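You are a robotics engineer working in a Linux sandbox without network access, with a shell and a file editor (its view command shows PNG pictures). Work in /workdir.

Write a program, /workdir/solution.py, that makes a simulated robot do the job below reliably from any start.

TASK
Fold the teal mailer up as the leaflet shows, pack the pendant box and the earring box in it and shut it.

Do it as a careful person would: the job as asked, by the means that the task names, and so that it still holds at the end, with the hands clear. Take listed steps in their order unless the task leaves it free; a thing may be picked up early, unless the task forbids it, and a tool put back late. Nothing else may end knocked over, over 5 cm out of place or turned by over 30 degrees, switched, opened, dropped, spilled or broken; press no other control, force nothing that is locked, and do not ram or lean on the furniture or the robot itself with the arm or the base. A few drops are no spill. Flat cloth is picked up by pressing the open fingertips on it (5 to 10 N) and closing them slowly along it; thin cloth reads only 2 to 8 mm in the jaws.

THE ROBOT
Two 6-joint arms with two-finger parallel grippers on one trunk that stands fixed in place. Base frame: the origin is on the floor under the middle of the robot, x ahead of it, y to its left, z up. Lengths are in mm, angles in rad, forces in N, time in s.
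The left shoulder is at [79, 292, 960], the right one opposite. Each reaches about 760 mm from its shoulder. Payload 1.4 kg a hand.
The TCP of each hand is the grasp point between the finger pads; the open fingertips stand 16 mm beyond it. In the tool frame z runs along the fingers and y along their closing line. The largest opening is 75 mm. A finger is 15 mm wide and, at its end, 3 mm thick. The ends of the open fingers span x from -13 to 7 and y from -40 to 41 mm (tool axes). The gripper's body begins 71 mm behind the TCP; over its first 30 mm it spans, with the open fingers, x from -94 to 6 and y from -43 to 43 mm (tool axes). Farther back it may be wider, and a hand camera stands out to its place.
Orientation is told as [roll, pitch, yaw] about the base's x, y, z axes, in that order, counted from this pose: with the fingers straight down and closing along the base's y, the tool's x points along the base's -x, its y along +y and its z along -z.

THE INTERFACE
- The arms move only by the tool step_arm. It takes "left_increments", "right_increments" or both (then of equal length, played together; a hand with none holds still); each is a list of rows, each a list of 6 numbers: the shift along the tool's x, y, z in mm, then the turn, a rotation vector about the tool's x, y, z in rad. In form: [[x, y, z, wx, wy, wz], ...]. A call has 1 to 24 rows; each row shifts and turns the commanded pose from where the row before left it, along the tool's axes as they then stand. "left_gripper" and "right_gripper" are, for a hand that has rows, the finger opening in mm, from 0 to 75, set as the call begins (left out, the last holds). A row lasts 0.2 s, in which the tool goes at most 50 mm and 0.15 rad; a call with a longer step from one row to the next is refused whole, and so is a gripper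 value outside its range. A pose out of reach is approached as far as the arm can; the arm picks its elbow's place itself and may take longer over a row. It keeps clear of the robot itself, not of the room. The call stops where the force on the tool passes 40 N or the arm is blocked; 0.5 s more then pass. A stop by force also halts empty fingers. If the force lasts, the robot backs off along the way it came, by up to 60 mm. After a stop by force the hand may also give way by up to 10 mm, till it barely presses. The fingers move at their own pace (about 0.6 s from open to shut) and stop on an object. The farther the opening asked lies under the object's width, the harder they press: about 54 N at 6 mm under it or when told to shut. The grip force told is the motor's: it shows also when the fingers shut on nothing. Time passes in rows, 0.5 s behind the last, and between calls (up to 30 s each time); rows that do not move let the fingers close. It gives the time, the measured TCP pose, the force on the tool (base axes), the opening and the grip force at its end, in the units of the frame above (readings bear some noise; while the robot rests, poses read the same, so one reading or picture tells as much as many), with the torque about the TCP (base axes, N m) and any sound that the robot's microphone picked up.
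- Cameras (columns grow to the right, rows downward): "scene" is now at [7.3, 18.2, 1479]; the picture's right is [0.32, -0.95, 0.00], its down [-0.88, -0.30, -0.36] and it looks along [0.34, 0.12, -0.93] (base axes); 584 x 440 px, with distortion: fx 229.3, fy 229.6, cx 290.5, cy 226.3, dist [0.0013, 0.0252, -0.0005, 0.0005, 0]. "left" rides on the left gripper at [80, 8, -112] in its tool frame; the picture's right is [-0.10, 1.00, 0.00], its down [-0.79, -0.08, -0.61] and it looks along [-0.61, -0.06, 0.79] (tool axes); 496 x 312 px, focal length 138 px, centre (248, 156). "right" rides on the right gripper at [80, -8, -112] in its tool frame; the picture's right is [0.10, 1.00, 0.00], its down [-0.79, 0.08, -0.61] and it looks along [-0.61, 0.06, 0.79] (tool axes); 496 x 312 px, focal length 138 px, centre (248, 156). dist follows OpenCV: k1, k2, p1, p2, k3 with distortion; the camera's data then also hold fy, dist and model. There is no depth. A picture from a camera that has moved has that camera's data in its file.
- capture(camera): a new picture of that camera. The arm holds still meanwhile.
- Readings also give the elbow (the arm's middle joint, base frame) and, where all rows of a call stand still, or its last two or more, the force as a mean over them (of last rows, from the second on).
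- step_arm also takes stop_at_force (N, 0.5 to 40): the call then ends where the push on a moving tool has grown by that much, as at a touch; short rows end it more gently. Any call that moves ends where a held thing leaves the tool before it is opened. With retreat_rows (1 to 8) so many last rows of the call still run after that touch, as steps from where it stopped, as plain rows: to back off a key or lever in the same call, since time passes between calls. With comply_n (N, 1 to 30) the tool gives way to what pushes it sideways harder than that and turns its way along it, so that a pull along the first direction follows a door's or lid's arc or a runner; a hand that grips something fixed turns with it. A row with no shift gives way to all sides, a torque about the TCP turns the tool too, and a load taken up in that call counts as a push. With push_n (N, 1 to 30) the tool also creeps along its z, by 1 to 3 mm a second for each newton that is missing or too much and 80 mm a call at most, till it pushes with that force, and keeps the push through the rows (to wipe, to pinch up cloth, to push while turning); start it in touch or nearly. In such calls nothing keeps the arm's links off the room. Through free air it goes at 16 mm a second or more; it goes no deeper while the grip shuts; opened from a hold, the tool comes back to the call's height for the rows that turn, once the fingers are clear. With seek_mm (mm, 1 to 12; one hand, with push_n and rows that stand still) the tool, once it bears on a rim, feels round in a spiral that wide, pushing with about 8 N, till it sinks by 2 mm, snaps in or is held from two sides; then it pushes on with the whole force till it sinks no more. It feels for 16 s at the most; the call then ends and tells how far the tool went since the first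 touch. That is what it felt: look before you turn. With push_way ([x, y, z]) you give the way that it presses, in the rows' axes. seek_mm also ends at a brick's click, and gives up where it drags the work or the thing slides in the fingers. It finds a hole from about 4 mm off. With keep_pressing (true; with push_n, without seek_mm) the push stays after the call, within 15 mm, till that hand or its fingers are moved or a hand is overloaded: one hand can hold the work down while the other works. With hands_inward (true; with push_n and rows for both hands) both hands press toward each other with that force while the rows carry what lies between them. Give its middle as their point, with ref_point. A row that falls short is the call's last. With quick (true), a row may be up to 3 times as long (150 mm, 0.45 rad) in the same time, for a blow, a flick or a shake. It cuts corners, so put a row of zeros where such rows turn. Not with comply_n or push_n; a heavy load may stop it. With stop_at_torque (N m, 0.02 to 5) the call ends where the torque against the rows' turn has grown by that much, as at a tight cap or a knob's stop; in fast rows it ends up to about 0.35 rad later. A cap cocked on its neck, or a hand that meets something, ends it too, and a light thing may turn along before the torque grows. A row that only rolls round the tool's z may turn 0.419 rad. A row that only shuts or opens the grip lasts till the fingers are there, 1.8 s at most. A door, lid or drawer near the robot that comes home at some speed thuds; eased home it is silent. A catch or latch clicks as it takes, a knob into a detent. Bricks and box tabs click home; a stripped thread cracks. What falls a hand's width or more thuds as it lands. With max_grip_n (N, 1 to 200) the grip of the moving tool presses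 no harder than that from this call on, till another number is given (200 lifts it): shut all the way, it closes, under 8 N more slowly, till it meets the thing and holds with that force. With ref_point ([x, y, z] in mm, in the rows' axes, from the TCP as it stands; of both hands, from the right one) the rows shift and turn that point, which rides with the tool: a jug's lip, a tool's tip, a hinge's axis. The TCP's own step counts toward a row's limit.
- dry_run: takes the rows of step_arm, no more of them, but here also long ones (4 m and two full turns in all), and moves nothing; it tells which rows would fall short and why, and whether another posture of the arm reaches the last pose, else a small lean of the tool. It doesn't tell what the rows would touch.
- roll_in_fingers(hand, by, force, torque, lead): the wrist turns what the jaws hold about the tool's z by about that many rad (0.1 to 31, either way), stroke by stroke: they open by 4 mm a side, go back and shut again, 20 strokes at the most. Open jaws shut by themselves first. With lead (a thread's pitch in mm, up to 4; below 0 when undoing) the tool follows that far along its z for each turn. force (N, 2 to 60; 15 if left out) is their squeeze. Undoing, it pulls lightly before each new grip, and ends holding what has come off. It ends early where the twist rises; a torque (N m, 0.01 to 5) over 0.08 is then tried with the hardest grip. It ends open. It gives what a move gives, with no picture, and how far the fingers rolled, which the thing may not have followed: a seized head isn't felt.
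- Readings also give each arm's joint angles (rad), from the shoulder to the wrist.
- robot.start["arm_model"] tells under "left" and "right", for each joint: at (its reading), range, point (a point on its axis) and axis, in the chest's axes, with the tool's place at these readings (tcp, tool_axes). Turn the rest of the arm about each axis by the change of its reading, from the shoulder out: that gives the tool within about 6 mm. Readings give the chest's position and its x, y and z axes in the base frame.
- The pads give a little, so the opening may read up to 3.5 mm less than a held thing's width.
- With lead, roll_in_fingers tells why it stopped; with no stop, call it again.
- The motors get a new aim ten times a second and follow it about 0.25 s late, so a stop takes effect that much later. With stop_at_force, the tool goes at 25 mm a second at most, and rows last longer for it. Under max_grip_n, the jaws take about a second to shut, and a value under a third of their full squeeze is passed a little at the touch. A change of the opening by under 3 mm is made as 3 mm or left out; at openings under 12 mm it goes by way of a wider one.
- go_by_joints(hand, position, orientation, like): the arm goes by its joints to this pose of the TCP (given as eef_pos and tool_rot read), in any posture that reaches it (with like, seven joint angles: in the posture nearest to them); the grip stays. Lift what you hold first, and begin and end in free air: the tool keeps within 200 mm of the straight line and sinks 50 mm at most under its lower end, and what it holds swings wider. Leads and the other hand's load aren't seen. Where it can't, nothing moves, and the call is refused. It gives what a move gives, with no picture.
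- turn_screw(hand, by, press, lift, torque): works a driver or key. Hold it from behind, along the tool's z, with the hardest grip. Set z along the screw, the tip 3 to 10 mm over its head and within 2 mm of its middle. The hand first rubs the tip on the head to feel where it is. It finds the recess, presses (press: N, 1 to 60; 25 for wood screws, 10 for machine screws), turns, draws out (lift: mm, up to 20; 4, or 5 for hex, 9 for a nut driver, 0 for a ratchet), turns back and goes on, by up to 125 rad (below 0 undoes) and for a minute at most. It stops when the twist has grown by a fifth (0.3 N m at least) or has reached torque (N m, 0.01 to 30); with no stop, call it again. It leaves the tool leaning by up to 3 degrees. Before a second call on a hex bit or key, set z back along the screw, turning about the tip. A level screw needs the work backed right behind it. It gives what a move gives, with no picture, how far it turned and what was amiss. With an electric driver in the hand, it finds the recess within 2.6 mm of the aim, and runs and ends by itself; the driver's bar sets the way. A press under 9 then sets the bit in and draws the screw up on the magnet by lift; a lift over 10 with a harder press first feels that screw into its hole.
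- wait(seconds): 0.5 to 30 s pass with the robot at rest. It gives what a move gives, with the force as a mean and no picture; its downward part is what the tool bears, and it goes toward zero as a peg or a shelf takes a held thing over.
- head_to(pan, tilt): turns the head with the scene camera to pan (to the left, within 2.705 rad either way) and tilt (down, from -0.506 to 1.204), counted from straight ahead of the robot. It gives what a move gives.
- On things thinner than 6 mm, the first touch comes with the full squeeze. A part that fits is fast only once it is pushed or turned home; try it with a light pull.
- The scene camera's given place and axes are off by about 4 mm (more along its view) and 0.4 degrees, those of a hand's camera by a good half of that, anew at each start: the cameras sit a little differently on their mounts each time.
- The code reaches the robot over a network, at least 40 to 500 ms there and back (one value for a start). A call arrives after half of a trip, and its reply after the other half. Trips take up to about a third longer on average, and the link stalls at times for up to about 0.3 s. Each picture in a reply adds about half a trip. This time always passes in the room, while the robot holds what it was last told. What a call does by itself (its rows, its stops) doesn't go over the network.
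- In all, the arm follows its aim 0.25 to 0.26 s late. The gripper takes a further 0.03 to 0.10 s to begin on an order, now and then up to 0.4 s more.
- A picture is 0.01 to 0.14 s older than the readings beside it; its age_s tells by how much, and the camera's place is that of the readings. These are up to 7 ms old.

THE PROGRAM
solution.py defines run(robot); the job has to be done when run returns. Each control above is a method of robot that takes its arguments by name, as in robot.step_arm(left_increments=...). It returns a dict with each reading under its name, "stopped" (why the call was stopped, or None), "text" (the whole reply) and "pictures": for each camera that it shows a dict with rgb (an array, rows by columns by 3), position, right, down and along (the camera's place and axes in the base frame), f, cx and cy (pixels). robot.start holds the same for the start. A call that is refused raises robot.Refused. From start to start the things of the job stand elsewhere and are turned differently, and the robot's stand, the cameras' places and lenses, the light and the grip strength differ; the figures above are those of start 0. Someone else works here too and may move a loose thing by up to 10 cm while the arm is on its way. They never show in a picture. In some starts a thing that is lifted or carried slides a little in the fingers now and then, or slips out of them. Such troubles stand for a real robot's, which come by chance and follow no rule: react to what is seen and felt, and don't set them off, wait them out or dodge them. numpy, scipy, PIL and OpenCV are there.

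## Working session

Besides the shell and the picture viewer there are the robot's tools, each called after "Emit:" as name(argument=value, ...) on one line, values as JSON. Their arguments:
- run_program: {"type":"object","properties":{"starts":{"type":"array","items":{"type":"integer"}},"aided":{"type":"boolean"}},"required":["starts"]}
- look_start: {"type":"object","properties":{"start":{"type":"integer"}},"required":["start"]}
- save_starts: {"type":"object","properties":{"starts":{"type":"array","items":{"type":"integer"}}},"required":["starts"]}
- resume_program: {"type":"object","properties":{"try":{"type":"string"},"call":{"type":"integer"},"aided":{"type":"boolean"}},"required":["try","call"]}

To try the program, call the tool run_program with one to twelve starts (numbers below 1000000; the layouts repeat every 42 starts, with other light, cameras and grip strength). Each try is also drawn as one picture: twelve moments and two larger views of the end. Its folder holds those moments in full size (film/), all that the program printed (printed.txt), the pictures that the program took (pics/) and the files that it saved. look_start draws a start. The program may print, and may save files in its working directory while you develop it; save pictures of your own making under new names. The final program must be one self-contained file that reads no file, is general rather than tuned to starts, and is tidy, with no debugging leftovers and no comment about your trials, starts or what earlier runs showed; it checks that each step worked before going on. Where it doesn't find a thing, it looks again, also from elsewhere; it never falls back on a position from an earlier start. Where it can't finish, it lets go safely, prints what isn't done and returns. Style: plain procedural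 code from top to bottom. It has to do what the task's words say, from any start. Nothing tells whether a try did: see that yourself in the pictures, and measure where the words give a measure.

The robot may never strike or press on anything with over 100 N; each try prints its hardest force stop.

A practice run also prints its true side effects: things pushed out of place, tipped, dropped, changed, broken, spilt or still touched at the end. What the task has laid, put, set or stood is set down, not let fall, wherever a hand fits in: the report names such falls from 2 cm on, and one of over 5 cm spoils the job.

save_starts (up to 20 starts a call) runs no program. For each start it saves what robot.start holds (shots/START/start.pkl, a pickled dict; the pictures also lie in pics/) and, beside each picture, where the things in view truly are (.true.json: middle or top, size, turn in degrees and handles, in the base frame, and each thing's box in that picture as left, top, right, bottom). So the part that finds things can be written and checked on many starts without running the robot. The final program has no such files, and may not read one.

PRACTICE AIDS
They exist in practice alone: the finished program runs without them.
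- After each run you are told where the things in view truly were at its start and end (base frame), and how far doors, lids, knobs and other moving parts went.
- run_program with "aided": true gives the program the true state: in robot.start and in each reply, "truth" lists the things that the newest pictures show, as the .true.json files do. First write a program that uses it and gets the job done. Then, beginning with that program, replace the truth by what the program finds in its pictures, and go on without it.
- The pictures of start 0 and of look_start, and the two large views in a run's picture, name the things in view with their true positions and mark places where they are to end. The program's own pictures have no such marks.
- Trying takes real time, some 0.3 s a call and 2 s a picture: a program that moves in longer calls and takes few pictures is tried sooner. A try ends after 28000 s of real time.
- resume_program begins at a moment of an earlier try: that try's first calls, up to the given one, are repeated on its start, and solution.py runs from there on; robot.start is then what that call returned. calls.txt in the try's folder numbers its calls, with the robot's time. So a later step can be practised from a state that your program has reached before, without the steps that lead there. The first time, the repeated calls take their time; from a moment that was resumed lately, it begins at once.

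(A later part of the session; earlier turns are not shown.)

```bash
cd /workdir && cat motion.py vision.py
```

```text
from model import *


# ---------------------------------------------------------------- moving

STIFFNESS = np.array([400, 400, 400, 10, 10, 10.0])
FRICTION = np.array([0.12, 0.22, 0.22, 0.55, 0.7, 0.55])  # degrees by which a moving joint trails its aim
RANDOM = np.random.default_rng(0)


class Trouble(Exception):
    """A step that could not be done."""


def note(reply):
    S['reply'] = reply
    S['clicked'] = S.get('clicked') or 'heard: click' in reply['text']
    S['q'] = {hand: inverse(hand, reading(reply, hand)) for hand in HANDS}
    return reply


def where(hand):
    return tip_pose(hand, S['q'][hand])


def sag(hand, q, load):
    """How far the soft joints have to be aimed past q for the hand to exert a load: force (N) and torque (N mm)."""
    J = jacobian(hand, q, apply(forward(hand, q), [0, 0, TIP]))
    return np.degrees(J @ load / 1000 / STIFFNESS)


def bearing(T, point, force):
    """The load of a force that acts at a point of the hand."""
    return np.r_[force, np.cross(T[:3, :3] @ point, force)]


def drive(paths, speed=40, rest=0, grip=None, **options):
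    """Play joint paths, one for each hand in paths, at so many mm a row."""
    paths = {hand: np.vstack([S['aim'][hand], path]) for hand, path in paths.items()}
    count = max(len(path) for path in paths.values())
    paths = {hand: path[np.minimum(np.arange(count), len(path) - 1)] for hand, path in paths.items()}
    fine = np.linspace(0, count - 1, 12 * (count - 1) + 1)
    need = np.zeros(len(fine) - 1)
    speed = np.interp(fine[1:], np.arange(1, count), np.resize(speed, count - 1))

    def at(path, t):
        return np.stack([np.interp(t, np.arange(count), path[:, j]) for j in range(6)], 1)

    for hand, path in paths.items():
        q = at(path, fine)
        T = forward(hand, q)
        step = inv(T[:-1]) @ T[1:]
        spin = Rotation.from_matrix(step[:, :3, :3]).magnitude()
        need = np.max([need, np.linalg.norm(step[:, :3, 3], axis=1) / speed, spin / np.minimum(0.115, speed / 150),
                       np.abs(np.diff(q, axis=0)).max(1) / 10], 0)
    clock = np.r_[0, np.cumsum(need + 1e-6)]
    t = np.interp(np.linspace(0, clock[-1], int(clock[-1]) + 2), clock, fine)
    t = np.r_[t, [count - 1] * rest]
    aims = {hand: at(path, t) for hand, path in paths.items()}
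    for hand in paths if grip is not None else ():
        options[hand + '_gripper'] = S['opening'][hand] = float(grip)
    sent = {hand: [S['sent'][hand]] for hand in paths}
    for hand, q in aims.items():
        for aim, step in zip(q[1:], np.diff(q, axis=0)):
            S['trail'][hand] = np.clip(S['trail'][hand] + 3 * step, -FRICTION, FRICTION)
            sent[hand].append(aim + S['trail'][hand] + S['bias'][hand])
    for first in range(0, len(t) - 1, 24):
        for hand, q in sent.items():
            T = forward(hand, np.array(q[first:first + 25]))
            options[hand + '_increments'] = [untwist(step).tolist() for step in inv(T[:-1]) @ T[1:]]
            S['aim'][hand], S['sent'][hand] = aims[hand][first:first + 25][-1], q[first:first + 25][-1]
        reply = note(S['robot'].step_arm(**options))
        short = re.search(r'(?:as far as the arm can:|stopped in) row (\d+)', reply['text'])
        if reply['stopped'] or short:
            row = first + (int(short[1]) if short else 1)
            S['lost'].update(aims)
            for hand, q in sent.items():
                S['aim'][hand] = S['sent'][hand] = S['q'][hand] if reply['stopped'] else q[row - 1]
            debug('stopped:', reply['stopped'], [l for l in reply['text'].split('\n') if 'reach' in l])
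            if 'held thing' in str(reply['stopped']):
                return drive({hand: q[row:] for hand, q in aims.items()}, speed.min())
            S['goal'].update({hand: (where(hand), np.zeros(6)) for hand in aims})
            raise Trouble('a hand met something' if reply['stopped'] else 'a pose was out of reach')


def recall(hand):
    """After a stop, tell a hand in free air anew where it is."""
    if hand in S['lost']:
        T = forward(hand, S['q'][hand])
        S['aim'][hand] = S['sent'][hand] = S['q'][hand]
        S['goal'][hand] = where(hand), np.zeros(6)
        note(S['robot'].go_by_joints(hand=hand, position=T[:3, 3].tolist(),
                                     orientation=Rotation.from_matrix((T @ DOWN)[:3, :3]).as_euler('xyz').tolist()))
        S['lost'].remove(hand)


def between(A, B, count):
    spin = untwist(inv(A) @ B)[3:]
    return np.array([pose(A @ twist([0, 0, 0, *spin * t]), A[:3, 3] + t * (B - A)[:3, 3]) for t in np.linspace(0, 1, count + 1)[1:]])


def aim_along(hand, poses, forces=None):
    """Joint aims that take the fingertips straight through these poses, pressing with these forces."""
    poses = np.reshape(poses, (-1, 4, 4))
    loads = np.zeros((len(poses), 6))
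    if forces is not None:
        loads[:, :np.shape(forces)[-1]] = forces
    last, last_force = S['goal'][hand]
    path = []
    for T, force in zip(poses, loads):
        for k, P in enumerate(between(last, T, 4)):
            q = joints_for(hand, P)
            path.append(np.clip(q + sag(hand, q, last_force + (force - last_force) * (k + 1) / 4), LOW + [1, 1, -12, 1, 1, 1], HIGH - 1))
        last, last_force = T, force
    S['goal'][hand] = last, last_force


def move(hand, poses, forces=None, **options):
    drive({hand: aim_along(hand, poses, forces)}, **options)


def settle(hand, goal, within=1.5, tries=2, **options):
    """Go to a pose in free air and learn what the joints fall short by."""
    move(hand, goal, speed=20, **options)
    for _ in range(tries):
        if np.linalg.norm((goal - where(hand))[:3, 3]) > within:
            S['bias'][hand] = np.clip(S['bias'][hand] + 0.6 * (S['aim'][hand] - S['q'][hand]), -2 * FRICTION - 0.2, 2 * FRICTION + 0.2)
            move(hand, goal)


def route(hand, goal, opening):
    """A joint path to goal that keeps clear of everything: two trees are grown from its ends till they meet."""
    ends = np.clip([joints_for(hand, S['goal'][hand][0]), goal], LOW + 1, HIGH - 1)
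    tips = tip_pose(hand, ends)

    def free(q):
        return np.minimum(room(hand, q[:, None], opening), arm_gap(hand, q, S['q'][other(hand)]))

    def line(a, b):
        return np.linspace(a, b, int(np.abs(b - a).max() / 1.5) + 3)[1:]

    def reach(a, b):
        """The part of the straight way from a to b that is clear, and whether that is all of it."""
        path = line(a, b)
        for first in range(0, len(path), 12):
            q = path[first:first + 12]
            gone = np.linalg.norm(tip_pose(hand, q)[:, None, :3, 3] - tips[:, :3, 3], axis=2)
            clear = free(q) > np.minimum((start_room - 2 + 0.15 * gone).min(1), 22)
            if not clear.all():
                return path[:max(first + clear.argmin() - 1, 0)], False
        return path, True

    def branch(tree, node):
        return branch(tree, tree[node][1]) + [tree[node][0]] if node else [tree[0][0]]

    start_room = free(ends)
    if start_room[1] < -8:
        raise Trouble('no room for the %s hand at its goal' % hand)
    trees = [[(q, 0)] for q in ends]
    for attempt in range(1200):
        side = attempt % 2
        tree, far = trees[side], trees[1 - side]
        node = RANDOM.integers(len(tree))
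        if attempt < 2:
            target = tree[0][0]
        elif RANDOM.random() < 0.7:
            T = tip_pose(hand, tree[node][0])
            target = joints_for(hand, shift(*RANDOM.normal([0, 0, 50], 45)) @ T @ shift(0, 0, -RANDOM.uniform(0, 80)))
        else:
            target = tree[node][0] + RANDOM.normal(0, 25, 6)
        grown = reach(tree[node][0], np.clip(target, LOW, HIGH))[0]
        if len(grown):
            tree.append((grown[-1], node))
            nearest = np.argmin([np.abs(q - grown[-1]).max() for q, _ in far])
            if reach(grown[-1], far[nearest][0])[1]:
                way = branch(tree, len(tree) - 1) + branch(far, nearest)[::-1]
                way = way[::-1] if side else way
                break
    else:
        raise Trouble('no free way for the %s hand' % hand)
    path = np.vstack([way[0]] + [line(a, b) for a, b in zip(way, way[1:])])
    for _ in range(40 * (attempt > 1)):
        i, j = sorted(RANDOM.integers(len(path), size=2))
        if j > i + 4 and reach(path[i], path[j])[1]:
            path = np.vstack([path[:i + 1], line(path[i], path[j]), path[j + 1:]])
    return path


def travel(hand, goal, grip=None):
    opening = S['opening'][hand] if grip is None else grip
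    recall(hand)
    S['x'][ARM[hand] + 15:ARM[hand] + 21] = 0
    path = route(hand, joints_for(hand, goal), opening)
    S['goal'][hand] = goal, np.zeros(6)
    drive({hand: path}, speed=np.clip(0.7 * room(hand, path[:, None], opening), 10, 40), grip=grip)


def stance(yaw, toward=0.0, lean=0.0):
    """A hand pointing down, its back toward yaw, its wrist leaning by lean toward that direction."""
    return turn(2, toward) @ turn(1, lean) @ turn(2, np.subtract(yaw, toward)) @ DOWN


def stances(count, lean=60):
    return stance(RANDOM.uniform(-180, 180, count), RANDOM.uniform(-180, 180, count), lean * np.sqrt(RANDOM.uniform(0, 1, count)))


def rate(hand, paths, opening, shapes=None, cost=0.0, beside=None, touching=NAMES):
    """Marks for candidate paths (N, K, 4, 4): free room in mm, less their cost. beside holds the other arm's joints meanwhile."""
    q = joints_for(hand, paths)
    inside = np.minimum(q - LOW, HIGH - q).min((1, 2))
    cost = cost + np.maximum(np.abs(np.diff(q, axis=1)).max((1, 2), initial=0) - 60, 0) + 0.15 * np.maximum(56 - q[..., 2].min(1), 0)
    low = np.minimum(apply(paths, [[-87, -35, -98], [-87, 35, -98], [92, 0, -132]])[..., 2].min((1, 2)) - TABLE - 25, 0)
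    good = np.argsort(0.2 * cost - np.minimum(2.5 * inside, 8) - low)[:450]
    parts = np.array_split(good, len(good) // 40 + 1)
    free = np.concatenate([room(hand, q[part], opening, shapes, touching) for part in parts])
    marks = np.full(len(paths), -9999.0)
    marks[good] = np.minimum(free, 14) + 0.03 * np.minimum(inside[good], 25) - cost[good] + 2 * np.minimum(free - 5, 0)
    if beside is not None:
        gap = np.concatenate([arm_gap(hand, q[part], beside).min(-1) for part in parts])
        marks[good] += 0.2 * np.minimum(gap - 35, 0) + 2 * np.minimum(gap - 12, 0)
    return marks


def search(low, high, judge, count=1500, rounds=8, seed=None):
    """The best figures between low and high, and their mark: good ones that differ are varied in the next round."""
    width = np.subtract(high, low) + 1e-9
    figures = RANDOM.uniform(low, high, (count, len(low)))
    if seed is not None:
        figures[0] = seed
    for k in range(rounds):
        marks = judge(figures)
        best = []
        for n in np.argsort(-marks):
            if len(best) < 14 and all(np.abs((figures[n] - figures[best]) / width).max(1) > 0.3 * max(1 - 1.6 * k / rounds, 0)):
                best.append(n)
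        parents = figures[np.resize(best, 140)]
        spread = 0.1 * 0.15 ** (k / rounds) * width * (RANDOM.random(parents.shape) < 0.6)
        figures, mark = np.clip(np.vstack([figures[best], parents + RANDOM.normal(0, 1, spread.shape) * spread]), low, high), marks[best[0]]
    return figures[0], mark
from motion import *
from scipy.optimize import least_squares


# ---------------------------------------------------------------- seeing the mailer

def rim_samples():
    """Points along the panels' borders: panel, place, direction, and whether the card is cut there rather than creased."""
    rows = []
    for i, outline in enumerate(OUTLINE):
        for a, b in zip(outline, np.roll(outline, -1, 0)):
            count = int(np.linalg.norm(b - a) / 6)
            for p in a + (b - a) * (np.arange(count)[:, None] + 0.5) / max(count, 1):
                x, y, _ = flat = apply(FLAT[i], [*p, 0])
                joined = [j for j in range(len(NAMES)) if i == PARENT[j] or j == PARENT[i]]
                creased = any(depth_in(NAMES[j], apply(inv(FLAT[j]), flat)) > -0.2 for j in joined)
                if not (abs(x) < 13 and y < -110 or abs(x) > 220 and abs(y) < 13):
                    rows.append((i, *p, *unit(b - a), not creased))
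    rows = np.array(rows)
    return rows[:, 0].astype(int), rows[:, 1:3], rows[:, 3:5], rows[:, 5] > 0


def face_samples():
    grid = np.mgrid[3.5:190:14, -91:92:14].reshape(2, -1).T
    rows = [(i, *p) for i, name in enumerate(NAMES) for p in grid - [94 * (i == 0), 0] if depth_in(name, p) > 3]
    return np.array(rows)[:, 0].astype(int), np.c_[np.array(rows)[:, 1:], np.zeros(len(rows))]


RIM_PANEL, RIM_PLACE, RIM_WAY, RIM_CUT = rim_samples()
FACE_PANEL, FACE_PLACE = face_samples()


def project(view, camera, points):
    p = apply(inv(camera), points)
    return np.where(p[..., 2:] > 15, p[..., :2] / np.maximum(p[..., 2:], 1) * view['f'] + view['centre'], -999)


def rays(view, camera, pixels):
    xy = (pixels - view['centre']) / view['f']
    return unit(np.concatenate([xy, np.ones_like(xy[..., :1])], -1) @ camera[:3, :3].T)


def sample(image, pixels):
    """The picture's values at these pixels; zero outside it."""
    flat = np.asarray(pixels, np.float32).reshape(-1, 2)
    padded = np.resize(flat, (len(flat) // 1000 + 1, 1000, 2))
    values = cv2.remap(image, padded, None, cv2.INTER_LINEAR)
    return values.reshape((-1,) + image.shape[2:])[:len(flat)].reshape(pixels.shape[:-1] + image.shape[2:])


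def camera_of(view, x=None):
    """Where the camera truly stood, by the estimate x."""
    x = S['x'] if x is None else x
    name = view['name']
    seat = x[..., ARM[name] + 9 * (name in HANDS):][..., :6]
    seat = view['seat'] @ pose(Rotation.from_rotvec(np.radians(seat[..., 3:])).as_matrix(), seat[..., :3])
    return calibrated(name, view['q'], x)[..., 5, :, :] @ seat if name in HANDS else seat


def prepare(name, picture):
    """A picture made ready for measuring: its colours, how teal each pixel is, and where the robot does not hide the room."""
    rgb, f, centre = picture['rgb'], picture['f'], np.array([picture['cx'], picture['cy']])
    if 'dist' in picture:
        given, wanted = (np.array([[f, 0, centre[0]], [0, fy, centre[1]], [0, 0, 1]]) for fy in (picture['fy'], f))
        rgb = cv2.undistort(rgb, given, np.array(picture['dist']), None, wanted)
    colour = cv2.GaussianBlur(rgb.astype(np.float32), (0, 0), 0.6)
    red, green, blue = np.moveaxis(colour, 2, 0)
    teal = np.clip((np.minimum(green, 0.5 * (green + blue)) - red) / (colour.mean(2) + 14) * 3.5 - 0.45, 0, 1)
    told = pose(np.array([picture['right'], picture['down'], picture['along']]).T, picture['position'])
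    view = dict(name=name, f=f, centre=centre - 0.5, colour=colour, teal=teal, seat=told)
    if name in HANDS:
        seat = S['seat'].setdefault(name, inv(forward(name, S['q'][name])) @ told)
        S['q'][name] = inverse(name, told @ inv(seat))
        view.update(q=S['q'][name], seat=seat)
    camera = camera_of(view)
    way = rays(view, camera, np.moveaxis(np.mgrid[1.5:rgb.shape[0]:4, 1.5:rgb.shape[1]:4][::-1], 0, 2))
    hidden = np.zeros(way.shape[:2], bool)
    for hand in HANDS:
        centres, radii, _ = body(hand, S['q'][hand], S['reply'][hand + '_width'])
        far = np.linalg.norm(centres - camera[:3, 3], axis=1)
        seen = far > radii + 40 * (hand == name)
        wide = np.arcsin((radii[seen] + (1.5 if hand == name else 7)) / (far[seen] + 7)) + 2.5 / f
        hidden |= (way @ unit(centres - camera[:3, 3])[seen].T > np.cos(wide)).any(2)
    view['open'] = cv2.resize((~hidden).astype(np.float32), rgb.shape[1::-1])
    view['open'][:3] = view['open'][-3:] = view['open'][:, :3] = view['open'][:, -3:] = 0
    return view


def first_hit(frames, eye, way):
    """For rays (K, n, 3) from the eye into K shapes: which panel each meets first, and how far off (inf for none)."""
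    back = inv(frames).astype(np.float32)
    start = apply(back, eye.astype(np.float32)).astype(np.float32)[:, :, None]
    way = way.astype(np.float32)[:, None] @ np.swapaxes(back[..., :3, :3], -1, -2)
    far = -start[..., 2] / (way[..., 2] + 1e-9)
    lines = BORDER.astype(np.float32)
    outside = ((start[..., :2] + far[..., None] * way[..., :2]) @ np.swapaxes(lines[..., :2], 1, 2) + lines[:, None, :, 2]).max(-1)
    far = np.where((outside < 1.2) & (far > 0), far, np.inf)
    return far.argmin(1), far.min(1)


def rim_in_view(view, camera, frames, chosen):
    """The chosen rim samples of K shapes as the camera sees them: their place on the panel, pixel, outward direction,
    weight (zero where hidden or not to be made out) and whether more card lies beyond them."""
    F, eye = frames[:, RIM_PANEL[chosen]], camera[:3, 3]
    place, way = RIM_PLACE[chosen], RIM_WAY[chosen]
    along = (F[..., :3, :2] @ way[:, :, None])[..., 0]
    side = np.sign(((eye - F[..., :3, 3]) * F[..., :3, 2]).sum(-1))
    normal, outward = F[..., :3, 2] * side[..., None], np.cross(along, F[..., :3, 2])
    points = (F[..., :3, :2] @ place[:, :, None])[..., 0] + F[..., :3, 3] + CARD * normal
    pixel = project(view, camera, points)
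    step, aside = project(view, camera, points + along) - pixel, project(view, camera, points + outward) - pixel
    out = unit(step[..., ::-1] * [1, -1])
    across = (aside * out).sum(-1)
    out *= np.sign(across)[..., None]
    far = np.linalg.norm(points - eye, axis=-1)
    within, beyond = (first_hit(frames, eye, rays(view, camera, pixel + reach * out)) for reach in (-2.5, 2 + 2.5 * view['f'] / far[..., None]))
    seen = (within[0] == RIM_PANEL[chosen]) & (beyond[1] > far - np.where(RIM_CUT[chosen], 3, 14)) & (beyond[0] != RIM_PANEL[chosen]) | (
        (within[0] == RIM_PANEL[chosen]) & np.isinf(beyond[1]))
    inner = np.isfinite(beyond[1])
    alike = np.abs((frames[np.arange(len(frames))[:, None], beyond[0], :3, 2] * normal).sum(-1)) > 0.9
    cut_shows = RIM_CUT[chosen] & ((outward * (eye - points)).sum(-1) / far * 3 * view['f'] / far > 0.9)
    seen &= (~inner | ~alike | cut_shows) & (np.abs(across) > 0.15) & (sample(view['open'], pixel) > 0.9)
    weight = seen * np.minimum(np.linalg.norm(step, axis=-1) * 1.2, 1) * np.where(inner & ~cut_shows, 0.5, 1)
    return np.concatenate([place + 0 * side[..., None], CARD * side[..., None]], -1), pixel, out, weight, inner


def edge_marks(view, pixel, out, inner, reach):
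    """How much the picture looks like the card's edge at each half pixel within reach of these pixels."""
    steps = np.arange(-reach - 2, reach + 2.1, 0.5)
    at = pixel[..., None, :] + steps[:, None] * out[..., None, :]
    aside = 1.3 * out[..., None, ::-1] * [1, -1]
    colour, teal = (sample(view[key], at + aside) + sample(view[key], at - aside) for key in ('colour', 'teal'))
    change = np.linalg.norm(colour[..., 6:-2, :] - colour[..., 2:-6, :], axis=-1)
    change /= change + 0.3 * colour[..., :-8, 1] + 25
    return 1.5 * change * teal[..., :-8] / 2 * (1 - np.minimum(teal[..., 7:-1], teal[..., 8:]) / 2 * np.where(inner, 0.25, 0.9)[..., None])


def fit(views, x, P):
    """The estimate and its covariance after fitting the card's edges in these views; x and P are those before."""
    start, tight, doubt = x, np.linalg.inv(P), P
    everything = np.arange(len(RIM_PANEL))
    for trust in (0.002, 0.01, 0.05, 0.25, 1, 1):
        tried = x + np.vstack([np.zeros(SIZE), 0.02 * np.eye(SIZE)])
        frames = panels(tried)
        rows = []
        for view in views:
            cameras = camera_of(view, tried)
            place, pixel, out, weight, inner = (a[0] for a in rim_in_view(view, cameras[0], frames[:1], everything))
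            seen = weight > 0
            F = frames[:, RIM_PANEL[seen]]
            points = (F[..., :3, :3] @ place[seen, :, None])[..., 0] + F[..., :3, 3]
            pixels = project(view, cameras, points)
            J = ((pixels[1:] - pixels[0]) * out[seen]).sum(-1).T / 0.02
            spread = np.sqrt(((J @ doubt) * J).sum(1) + 1.5)
            reach = int(np.clip(2.5 * spread.max(initial=0), 4, 26))
            steps = np.arange(-reach, reach + 0.1, 0.5)
            marks = edge_marks(view, pixel[seen], out[seen], inner[seen], reach)
            best = (marks * np.exp(-0.2 * (steps / spread[:, None]) ** 2)).argmax(1)
            near = np.maximum(marks - 0.75 * marks[np.arange(len(best)), best, None], 0) * (np.abs(steps - steps[best, None]) < 1.6)
            found = np.clip((marks[np.arange(len(best)), best] - 0.15) / 0.25, 0, 1)
            noise = 0.5 + 0.6 * view['f'] / np.linalg.norm(points[0] - cameras[0, :3, 3], axis=1)
            rows.append(np.c_[J, near @ steps / (near.sum(1) + 1e-9), weight[seen], found, noise, RIM_PANEL[seen]])
        rows = np.vstack(rows)
        J, (miss, weight, found, noise, owner) = rows[:, :SIZE], rows[:, SIZE:].T
        left = miss * 0
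        for _ in range(5):
            agree = found / (1 + (left / (1.2 * noise * trust ** -0.25)) ** 2) ** 2
            weighted = J.T * (trust * weight * agree / (2.5 * noise) ** 2)
            doubt = np.linalg.inv(tight + weighted @ J)
            step = doubt @ (weighted @ miss - tight @ (x - start))
            left = miss - J @ step
        x = x + step
    owner = owner.astype(int)
    return x, doubt, np.bincount(owner, weight, len(NAMES)), np.bincount(owner, weight * found * (np.abs(left) < 1.6 * noise), len(NAMES))


# The estimate's doubt at the start, what is added to it from look to look, and the outline of an open finger.
ARM_DOUBT = [1, 1.5, 1.5, 4, 2, 3, 12, 10, 6, 1.6, 1.6, 3, 0.25, 0.25, 0.25, *[0] * 6]
DOUBT = np.array([15, 15, 4, *[0.3] * 19, *ARM_DOUBT, *ARM_DOUBT, 3, 3, 5, 0.4, 0.4, 0.4])
ARM_WANDER = [*[0.03] * 6, *[0.1] * 3, *[0] * 6, 0.15, 0.25, 0.3, 0.45, 0.35, 0.35]
WANDER = np.array([2.5, 2.5, 1.0, *[1.5] * 16, 0.1, 0.2, 0.2, *ARM_WANDER, *ARM_WANDER, *[0] * 6])
PLAY = [ARM[hand] + k for hand in HANDS for k in range(15, 21)]
FINGER_LINES = np.array([[(-36.5, 38.1, -26), (-9.8, 37.5, 9.7)], [(6, 40.5, 11.1), (6, 44.8, -12.9)], [(6, 44.8, -12.9), (6, 58.9, -46.3)]])


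def pictures(names=('left', 'right', 'scene')):
    return [prepare(name, S['robot'].capture(camera=name)['pictures'][name]) for name in names]


def seat_camera(view):
    """Take a hand camera's true seat from the outline of the open fingers."""
    part = ARM[view['name']] + np.arange(9, 15)
    lines = np.vstack([FINGER_LINES, FINGER_LINES[:, ::-1] * [1, -1, 1]])
    points = np.concatenate(np.linspace(lines[:, 0], lines[:, 1], 8)[1:-1])
    ahead = points + np.tile(unit(lines[:, 1] - lines[:, 0]), (6, 1))

    def seen(seat, points):
        return project(view, view['seat'] @ twist(np.r_[seat[:3], np.radians(seat[3:])]), points)

    seat = np.zeros(6)
    for reach in (6, 4, 3):
        pixel = seen(seat, points)
        out = unit((seen(seat, ahead) - pixel)[:, ::-1] * [1, -1])
        steps = np.arange(-reach - 1, reach + 1.1, 0.25)
        light = sample(view['colour'], pixel[:, None] + steps[:, None] * out[:, None]).mean(-1)
        rise, steps = light[:, 8:] - light[:, :-8], steps[4:-4]
        near = np.maximum(rise - 0.6 * rise.max(1, keepdims=True), 0) * (np.abs(steps - steps[rise.argmax(1), None]) < 1.6)
        edge = pixel + (near @ steps / (near.sum(1) + 1e-9))[:, None] * out
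        weight = np.clip((rise.max(1) - 15) / 25, 0, 1)
        found = least_squares(lambda s: np.r_[((seen(s, points) - edge) * out).sum(1) * weight / 0.6, s / DOUBT[part]], seat, loss='soft_l1')
        seat = found.x
    return part, seat, np.linalg.inv(found.jac.T @ found.jac), weight.sum()


def family(name):
    """A panel and all that hang on it."""
    return [name] + [n for child in NAMES if BLANK[child][0] == name for n in family(child)]


def varied(x, names, figures):
    shapes = np.tile(x[:22], (len(figures), 1))
    shapes[:, [SLOT[name] for name in names]] = figures
    return shapes


def locate(views, x, reach):
    """The mailer's place, within reach (mm, mm, degrees) of x, at which its panels cover the most teal."""
    def judge(figures):
        F = panels(x)[FACE_PANEL[::3]]
        points = apply(mailer(figures) @ inv(mailer(x)), (F[:, :3, :3] @ FACE_PLACE[::3, :, None])[..., 0] + F[:, :3, 3])
        return sum(sample(cover, project(view, camera_of(view, x), points)).mean(1) for view, cover in zip(views, covers))

    covers = [cv2.GaussianBlur((view['teal'] - 0.6) * view['open'] * (2 if view['name'] == 'scene' else 1), (0, 0), 2) for view in views]
    return np.r_[search(x[:3] - reach, x[:3] + reach, judge, int(500 + np.prod(reach) / 1000), 9)[0], x[3:]]


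def scan(views, x, names):
    """The angles of these creases at which the card's edges best match those in the pictures."""
    chosen = np.flatnonzero(np.isin(RIM_PANEL, [INDEX[n] for name in names for n in family(name)]))
    chosen = chosen[::len(chosen) // 70 + 1]
    before = x[[SLOT[name] for name in names]]

    def judge(figures):
        frames = panels(varied(x, names, figures))
        marks = -0.02 * np.abs(figures - before).sum(1) - np.maximum(TABLE - 4 - card_points(frames)[..., 2].min(1), 0)
        for view in views:
            _, pixel, out, weight, inner = rim_in_view(view, camera_of(view, x), frames, chosen)
            marks += (weight * (np.minimum(edge_marks(view, pixel, out, inner, 1.5).max(-1), 0.55) - 0.25)).sum(1)
        return marks

    best = search([-8] * len(names), [150] * len(names), judge, 90 * len(names) ** 2, 2 * len(names), before)[0]
    return np.r_[varied(x, names, best[None])[0], x[22:]]


def estimate(views, loose):
    """Bring the estimate up to date. The loose creases have been worked on and may stand anywhere."""
    def merit(result):
        return (result[3] - 0.4 * result[2]).sum()

    def widened(names, by):
        return P + np.diag(np.isin(np.arange(SIZE), [SLOT[name] for name in names]) * by ** 2)

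    x, P = S['x'].copy(), S['P'].copy()
    x[PLAY] = P[PLAY] = P[:, PLAY] = 0
    P += np.diag(WANDER ** 2)
    P = widened(loose, 8)
    best = fit(views, x, P)
    if best[3].sum() < 0.6 * best[2].sum():
        P = widened(['x', 'y', 'yaw', 'tilt'], 5)
        best = max(best, fit(views, x, P), fit(views, locate(views, x, np.array([50, 50, 20])), P), key=merit)
    for name in NAMES[1:]:
        if 'top' not in name and (name in loose or best[3][INDEX[name]] < 0.45 * best[2][INDEX[name]] - 1.5):
            names = [name, name.replace('outer', 'inner')][:1 + ('outer' in name)]
            found = scan(views, best[0], names)
            if np.abs(found - best[0]).max() > 4:
                P = widened(names, 8)
                best = max(best, fit(views, np.r_[found[:22], x[22:]], P), key=merit)
    S['x'], S['P'], S['seen'], S['matched'] = best
```

```bash
cd /workdir && sed -n 1,380p ops.py
```

```text
from vision import *


# ---------------------------------------------------------------- holding and sliding the card

FINGERTIP = np.array([(x, y, 0) for x in (-6, 6) for y in (-2.6, 2.6)])
ELASTIC = 14.5  # degrees that a crease bends before it takes a set
SIDE_WALLS = family('left outer wall') + family('right outer wall') + [name for name in NAMES if 'ear' in name]
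STRIP = {'left': ((-150, -30), (-106, 30)), 'right': ((106, -30), (150, 30))}
CLAMP, PROP = ((-90, -55), (90, -48)), ((-90, 52), (90, 70))
PIN = 44  # the opening of fingers that pin the card
SET = 0.625  # the share of a further bend that stays


def short(n): return ''.join(w[0] for w in n.split())


def look(*loose, by=HANDS):
    estimate(pictures((*by, 'scene')), loose)
    report(loose)


def lead(R, direction):
    """How far the fingertips stand out from their middle in this direction."""
    return (FINGERTIP @ np.swapaxes(R[..., :3, :3], -1, -2) * np.asarray(direction)[..., None, :]).sum(-1).max(-1)


def set_after(bent):
    """Where a crease comes to rest after it was bent so far."""
    return SET * (bent - ELASTIC)


def pause(seconds):
    drive({hand: S['aim'][hand] for hand in HANDS}, rest=int(5 * seconds))


def home(hand):
    return pose(stance(-35 * SIDE[hand]), [300, 320 * SIDE[hand], 970])


def let_go(hand):
    """Take a holding hand off the card."""
    if S['hold'].pop(hand, None) is not None:
        clamped = S['opening'][hand] == 0
        move(hand, S['goal'][hand][0], speed=20, grip=24 if clamped else None, max_grip_n=200)
        move(hand, shift(0, 0, 14) @ S['goal'][hand][0] @ shift(0, 0, -35 if clamped else -20), speed=25)


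def park(hand):
    let_go(hand)
    if np.linalg.norm((S['goal'][hand][0] - home(hand))[:3, 3]) > 5:
        travel(hand, home(hand))


def approach(hand, path, opening):
    """Bring a hand to the start of a path; the other goes home if it is idle and stands in the way."""
    let_go(hand)
    if other(hand) not in S['hold'] and arm_gap(hand, joints_for(hand, path), S['q'][other(hand)]).min() < 30:
        park(other(hand))
    travel(hand, path[0], opening)


def overlook(hand, point, away=130, unlike=()):
    """Point the open hand at a place, in a stance unlike those given."""
    R = stances(2500, 50)
    paths = pose(R, point - away * R[:, :3, 2])[:, None]
    cost = sum((3 * np.exp(np.trace(T[:3, :3].T @ R[:, :3, :3], axis1=1, axis2=2) - 2) for T in unlike), 2 * R[:, 2, 2])
    approach(hand, paths[rate(hand, paths, 75, None, cost, S['q'][other(hand)], ()).argmax()], 75)
    return where(hand)


def lying():
    """The panels that lie flat on the table."""
    return [name for name, frame in zip(NAMES, panels(shape({'tilt': 0}))) if frame[2, 2] > 0.996 and frame[2, 3] < TABLE + 8]


def rolled(side):
    return angle(side + ' outer wall') > 78 and raised(side + ' inner wall') > 160


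def perch(side):
    """The stretch of a rolled wall's top on which the mailer can be pinned."""
    return (-91 * SIDE[side], -22), (-91 * SIDE[side], 22)


def pin_paths(contacts, shapes):
    """The half open fingers come down to these poses in the mailer's frame and stay there through these shapes."""
    contact = mailer(shapes) @ contacts[:, None]
    return np.concatenate([shift(0, 0, 14) @ contact[:, :1] @ shift(0, 0, -15), contact], 1)


def plan_pin(hand, spots, shapes, beside=None, apart=None, loads=None):
    """The best way to pin the card within spots (low, high), clear of these shapes and of the other arm's joints meanwhile.
    loads are places and forces in the mailer's frame that are not to turn it."""
    shapes, flat, high = np.vstack([shape(), shapes]), lying(), spots in map(perch, HANDS)
    beside = None if beside is None else np.vstack([beside[:1], beside[:1], beside])

    def contacts(figures):
        yaw = 180 * np.round(figures[:, 0] / 180) if high else figures[:, 0]
        R = stance(yaw, yaw, figures[:, 1])
        return pose(R, np.c_[figures[:, 2:], 2 * CARD + (63 + 0 * yaw if high else lead(R, [0, 0, -1]))])

    def judge(figures):
        paths, spot = pin_paths(contacts(figures), shapes), np.c_[figures[:, 2:], 0 * figures[:, 0]]
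        tips = apply(contacts(figures), [[0, -PIN / 2, 0], [0, PIN / 2, 0]])
        inside = np.max([depth_in(name, apply(inv(FLAT[INDEX[name]]), tips)) for name in flat], 0).min(1)
        cost = 0.05 * np.abs(figures[:, 1]) + (0.5 * np.maximum(np.abs(figures[:, 1]) - 22, 0) if high else np.maximum(11 - inside, 0))
        cost += np.maximum(20 + PIN / 2 - inland(paths[..., :3, 3]).min(1), 0)
        if apart is None:
            cost += 0.03 * np.abs(figures[:, 2:] - np.mean(spots, 0)).sum(1)
        else:
            cost += 0.15 * np.maximum(200 - np.linalg.norm(figures[:, 2:] - apart, axis=1), 0)
        if loads is not None:
            cost += 0.03 * np.maximum(np.abs(np.cross(loads[0] - spot[:, None], loads[1])[..., 2]).max(1) - 240, 0)
        return rate(hand, paths, PIN, np.vstack([shape(), shapes]), cost, beside, SIDE_WALLS if high else flat)

    figures, mark = search([-220, -50, *spots[0]], [220, 50, *spots[1]], judge, 200 if high else 800, 3 if high else 6)
    return mark, contacts(figures[None])[0]


def pin(hand, place, force):
    """Pin the card with two fingertips at this pose in its frame."""
    approach(hand, pin_paths(place[None], shape()[None])[0], PIN)
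    look(by=[hand])
    contact = mailer() @ place
    settle(hand, shift(0, 0, 6) @ contact, tries=1)
    asked = min(force, 10)
    move(hand, [contact] * 3, [[0, 0, 0], [0, 0, -3], [0, 0, -asked]], speed=8)
    for _ in range(3):
        felt = S['reply'][hand + '_force']
        if felt[2] > force - 3 or np.linalg.norm(felt) > force + 3:
            break
        asked = min(asked + 0.85 * (force - felt[2]), 1.3 * force)
        move(hand, contact, [0, 0, -asked], speed=8)
    S['hold'][hand] = place
    S['x'][19:22] = 0
    debug('pin', hand, described(where(hand)), S['reply'][hand + '_force'])


def plan_clamp(hand, shapes, beside=None):
    """The best way to take the front wall between the fingers, clear of these shapes and of the other arm's joints meanwhile."""
    shapes = np.vstack([shape(), shape(), shapes])
    beside = None if beside is None else np.vstack([beside[:1], beside[:1], beside])

    def contacts(figures):
        way, slant, along = figures.T
        local = shift(63, along) @ turn(2, slant) @ shift(-30) @ turn(1, -90) @ turn(2, 90 * np.sign(way))
        return inv(mailer()) @ panel('front wall') @ local

    def judge(figures):
        paths = mailer(shapes) @ contacts(figures)[:, None]
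        paths[:, 0] = paths[:, 0] @ shift(0, 0, -48)
        cost = 0.03 * np.abs(figures[:, 1]) + 0.3 * np.maximum(26 - np.abs(figures[:, 2]), 0)
        return rate(hand, paths, 24, shapes, cost, beside, ['front wall'])

    figures, mark = search([-1, -45, -65], [1, 45, 65], judge, 200, 4)
    return mark, contacts(figures[None])[0]


def clamp(hand, place):
    """Hold the finished tray by its front wall."""
    approach(hand, np.array([mailer() @ place @ shift(0, 0, -48), mailer() @ place]), 24)
    look(by=[hand])
    contact = mailer() @ place
    settle(hand, contact @ shift(0, 0, -40))
    move(hand, contact, speed=10)
    move(hand, contact, grip=0, max_grip_n=40, rest=5)
    S['hold'][hand] = place
    debug('clamp', hand, described(where(hand)), S['reply'][hand + '_force'], S['reply'][hand + '_width'], S['reply'][hand + '_grasp_force'])
    if not 0.8 < S['reply'][hand + '_width'] < 6:
        raise Trouble('the %s hand missed the front wall' % hand)


def plan_prop(hand, shapes, beside=None):
    """The best way to set the shut fingers behind the back wall, clear of these shapes and of the other arm's joints meanwhile."""
    job = dict(panel='back wall', bends={'tilt': np.zeros(2)})
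    shapes = np.vstack([shape(), shapes])
    beside = None if beside is None else np.vstack([beside[:1], beside])

    def contacts(figures):
        return push_paths(job, np.c_[figures[:, :3], np.zeros((len(figures), 7)), figures[:, 3:]])

    def judge(figures):
        paths, flank = contacts(figures)
        cost = 0.6 * np.maximum(flank.max(1) - 2, 0) + 0.1 * np.abs(figures[:, 3])
        return rate(hand, paths[:, np.minimum(np.arange(len(shapes)), 1)], 0, shapes, cost, beside, ['back wall'])

    figures, mark = search([-180, -180, 0, -55, 75], [180, 180, 80, 55, 98], judge, 1500, 8)
    return mark, inv(mailer()) @ contacts(figures[None])[0][0, 1]


def prop(hand, place):
    """Keep the tray from sliding backward."""
    approach(hand, np.array([mailer() @ shift(0, 14) @ place, mailer() @ place]), 0)
    look(by=[hand])
    settle(hand, mailer() @ shift(0, 8) @ place)
    move(hand, mailer() @ shift(0, -2) @ place, speed=5)
    S['hold'][hand] = place
    debug('prop', hand, described(where(hand)))


def still_holds(hand, places, shapes):
    """Whether this hand already holds the mailer in one of these places, clear of these shapes."""
    if hand not in S['hold']:
        return False
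    spot, q = S['hold'][hand][:2, 3], joints_for(hand, mailer(shapes) @ S['hold'][hand])
    there = any((np.abs(np.clip(spot, *spots) - spot) < 8).all() for spots in places)
    return there and room(hand, q, S['opening'][hand], shapes, NAMES) > 2


def toward(target, count=5, start=None):
    x = np.linspace(S['x'][:3] if start is None else start, target, count, axis=-2)
    return shape({'x': x[..., 0], 'y': x[..., 1], 'yaw': x[..., 2]})


def way_to(target, count=150):
    """A place to pass on the way to target (x, y, yaw), such that the card keeps off other things, and the room that leaves."""
    start = S['x'][:3]
    vias = start + RANDOM.uniform(0, 1, (count, 1)) * (target - start) + RANDOM.normal(0, [35, 35, 10], (count, 3))
    vias[0] = (start + target) / 2
    runs = np.concatenate([toward(vias), toward(target, start=vias)], 1)
    gone = np.cumsum(np.linalg.norm(np.diff(runs[..., :3], axis=1) * [1, 1, 3], axis=2), 1)
    free = (card_room(runs[:, 1:]) - np.minimum(card_room(shape()) + 0.2 * gone, 25)).min(1)
    best = np.argmax(np.minimum(free, 0) - 0.05 * gone[:, -1])
    return vias[best], free[best]


def slide(target, weight=9):
    """Slide the card to another place (x, y, yaw) under both hands."""
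    target = np.array(target, float)
    via, free = way_to(target)
    run = np.vstack([toward(via, 3), toward(target, 3, via)[1:]])
    spots = {hand: perch(hand) if rolled(hand) else ((-150, -105), (150, 205)) for hand in HANDS}
    first, right = plan_pin('right', spots['right'], run, apart=(-70, 40))
    second, left = plan_pin('left', spots['left'], run, joints_for('right', pin_paths(right[None], run)[0, 1:]), right[:2, 3])
    debug('slide', target, via, free, first, second)
    let_go('left')
    pin('right', right, weight)
    pin('left', left, weight)
    for place in (via, target, target, target):
        paths = {}
        for hand in HANDS:
            track = apply(mailer(toward(place)) @ inv(mailer()), where(hand)[:3, 3])
            track[:, 2] = S['goal'][hand][0][2, 3]
            pull = 0.4 * weight * unit(np.gradient(track, axis=0)) - [0, 0, weight]
            paths[hand] = aim_along(hand, pose(S['goal'][hand][0], track), pull)
        drive(paths, speed=14)
        S['x'][:3] = place
        look('x', 'y', 'yaw')
        if np.linalg.norm((S['x'][:3] - target) * [1, 1, 3]) < 15:
            break
    for hand in HANDS:
        S['goal'][hand] = pose(S['goal'][hand][0], [*where(hand)[:2, 3], S['goal'][hand][0][2, 3]]), S['goal'][hand][1]
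        let_go(hand)


# ---------------------------------------------------------------- lifting a flat flap

# For each flap that is lifted by a lever: how far out its edge lies, and the stretches of that edge where it may be gripped.
EDGES = {'front wall': (62.5, [(-74, -26), (26, 74)]), 'left lid wing': (54, [(-11, -4)]),
         'left inner wall': (67.7, [(-36, -27), (27, 36)]), 'right inner wall': (67.7, [(-36, -27), (27, 36)])}


def raised(name):
    """The angle of a flap; a wall top and its inner wall count as one."""
    return angle(name) + (angle(name.replace('inner wall', 'wall top')) if 'inner' in name else 0)


def lever_paths(name, figures):
    """The open hand comes down astride a flap and rolls over its inner fingertip. Gives the paths and the flap's angles."""
    length, stretches = EDGES[name]
    hinged = name.replace('inner wall', 'wall top')
    F, first, span = panel(hinged, shape({hinged: 0, 'tilt': 0})), max(raised(name), 0), min(length + 13, 74)
    along, way, pitch, late, to = figures.T
    along, way = np.interp(along, np.sort(np.r_[0:len(stretches), 1:len(stretches) + 1]), np.ravel(stretches)), np.sign(way)
    bent = np.radians(np.linspace(first, to, 7, axis=1))
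    x, z = length * np.cos(bent) + CARD * np.sin(bent) + span - length, length * np.sin(bent) - CARD * np.cos(bent) - CARD
    roll = np.degrees(np.arctan2(z, x) - np.clip(z[:, :1] - 4, 0, 9) / span)
    pitch = pitch[:, None] + (late - pitch)[:, None] * np.linspace(0, 1, 7) ** 2
    inner = F @ shift(length - span, along[:, None], CARD + 6 * np.abs(np.sin(np.radians(pitch))))
    arc = inner @ turn(1, -roll) @ shift(np.hypot(x, z) / 2) @ turn(0, pitch) @ stance(90 * way)[:, None]
    outer = shift(0, -way * span / 2, 0)
    touch = arc[:, 0] @ outer @ turn(0, -4 * way) @ inv(outer)
    landing = shift(*(7 * F[:3, 0])) @ touch
    return np.concatenate([np.stack([shift(0, 0, 25) @ landing, landing, touch], 1), arc], 1), outer[:, :3, 3], np.degrees(bent)


def plan_lever(hand, name):
    first = max(raised(name), 0)
    most = 50 if first < 6 else 60

    def judge(figures):
        paths, outer, bent = lever_paths(name, figures)
        along, way, pitch, late, to = figures.T
        cost = 0.3 * np.abs(pitch) + 0.1 * np.abs(late) + 0.3 * (most - to) + np.abs(along % 1 - 0.5)
        cost += np.maximum(14 - inland((paths[:, 1] @ shift(*outer.T))[:, :3, 3]), 0)
        shapes = shape({name: bent[np.argmax(to), [0, 0, 0, *range(7)]] - first + angle(name), 'tilt': 0})
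        return rate(hand, paths, 2 * abs(outer[0, 1]) + 1, shapes, cost)

    figures, mark = search((0, -1, -6, -30, min(first + 30, 50)), (len(EDGES[name][1]), 1, 6, 30, most), judge, 300, 5)
    return mark, hand, figures


def lever(name, hand, figures, weight=22):
    """Lift a flat flap with one hand: one fingertip pins the card down inside the crease,
    the other grips the flap's edge, and the hand rolls over the first."""
    path, outer, bent = (part[0] for part in lever_paths(name, figures[None]))
    span, down = 2 * abs(outer[1]), np.array([0, 0, -weight])
    approach(hand, path, span + 1)
    look(by=[hand])
    path, outer, bent = (part[0] for part in lever_paths(name, figures[None]))
    above, landing, touch, arc = *path[:3], path[3:]
    inward, flat = unit((touch - landing)[:3, 3]), bent[0] < 6
    settle(hand, shift(0, 0, 7) @ landing)
    sunk = shift(0, 0, -1.5 * flat)
    move(hand, [sunk @ landing, shift(*(3 * inward)) @ sunk @ touch], speed=4)
    off = (where(hand) - touch)[:3, 3]
    arc = shift(*(off * [1, 1, 0])) @ arc
    move(hand, arc[0], bearing(arc[0], -outer * (0.3 if flat else 1), down), speed=6)
    for grip in EDGES[name][0] - 7 * ('inner' in name) + np.array([3.5, 0.4, -2.7]):
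        move(hand, arc[0], bearing(arc[0], -outer * (0.7 if flat else 1), down), grip=grip, max_grip_n=20, speed=3)
        if S['reply'][hand + '_grasp_force'] > 7:
            break
    widths = [S['reply'][hand + '_width'], S['reply'][hand + '_grasp_force']]
    loads = np.array([bearing(T, -outer, share * down + inward) for T, share in zip(arc, (1, 1, 1, 1, 0.9, 0.75, 0.6))])
    for part in (slice(1, 4), slice(4, 7)):
        move(hand, arc[part], loads[part], speed=6)
        widths += [S['reply'][hand + '_width'], S['reply'][hand + '_grasp_force']]
    debug('lever', hand, short(name), int(bent[-1]), off @ mailer()[:3, :3], np.array(widths), (where(hand) - arc[-1])[:3, 3] @ mailer()[:3, :3])
    move(hand, shift(0, 0, 5) @ arc[-1], grip=span + 1, max_grip_n=200, speed=12)
    move(hand, shift(0, 0, 20) @ arc[-1] @ shift(0, 0, -25), speed=20)
    rest = max(set_after(bent[-1] - 4), bent[0])
    S['x'][SLOT[name]] += rest - bent[0]
    look(name, by=[hand])


def lift(name, least):
    for _ in range(6):
        if raised(name) > least:
            return
        mark, hand, figures = max((plan_lever(hand, name) for hand in HANDS), key=lambda plan: plan[0])
        if mark < -15:
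            raise Trouble('no hand can reach the ' + name)
        lever(name, hand, figures)
    raise Trouble('the %s does not come up' % name)


# ---------------------------------------------------------------- bending creases by pushing
# A job tells the panel to push, the spots on the flat blank where to push it and where to pin the mailer meanwhile,
# the run of the creases' angles (the first is the one to be set) and the force that they take.

def spun(R, vectors):
    """Stances turned about the room's axes by rotation vectors in degrees."""
    turns = Rotation.from_rotvec(np.radians(vectors).reshape(-1, 3)).as_matrix().reshape(vectors.shape[:-1] + (3, 3))
    return pose(turns @ R[..., :3, :3], np.zeros(3))


def push_paths(job, figures):
    """Paths that lead the shut fingers against a panel's outer face through the job's shapes, from a place clear of it.
    Also gives how much nearer than their tips the fingers come to the panel farther back."""
    name, f = job['panel'], figures[:, None]
    frames = panel(name, shape(job['bends']))
    t = np.linspace(0, 1, len(frames))[:, None]
    spin = np.degrees(Rotation.from_matrix(frames[1:, :3, :3] @ np.swapaxes(frames[:-1, :3, :3], 1, 2)).as_rotvec())
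    spin = np.cumsum(np.vstack([np.zeros(3), spin]), 0)
    R = spun(stance(f[..., 0], f[..., 1], f[..., 2]), f[..., 3:4] * spin + f[..., 4:7] * t + f[..., 7:10] * 4 * t * (1 - t))
    spots = f[..., 10:12] + np.minimum(job.get('soon', 1) * t, 1) * job.get('inward', (0, 0))
    spots = apply(inv(FLAT[INDEX[name]]), np.concatenate([spots, 0 * spots[..., :1]], -1))
    local = inv(frames) @ pose(R, (frames @ shift(spots[..., 0], spots[..., 1]))[..., :3, 3])
    balls = hand_balls(0)[:42]
    centres = apply(local, balls[:, :3])
    outside = np.maximum(-depth_in(name, centres), 0) * (np.arange(len(balls)) >= 6)
    depth = np.where(outside < balls[:, 3], centres[..., 2] + CARD + np.sqrt(np.maximum(balls[:, 3] ** 2 - outside ** 2, 0)), 0)
    paths = frames @ shift(0, 0, -depth.max(-1)) @ local
    entry = mailer()[:3, :3] @ job['entry'] if 'entry' in job else -12 * frames[0, :3, 2]
    paths = np.concatenate([shift(*entry) @ paths[:, :1], paths], 1)
    sunk = np.maximum(TABLE + 1 - 3 * paths[..., 2, 2] + lead(paths, [0, 0, -1]) - paths[..., 2, 3], 0)
    paths[..., 2, 3] += sunk
    return paths, np.maximum((depth - 0.1 * balls[:, 2]).max(-1) - depth[..., :6].max(-1), sunk[:, 1:])
```

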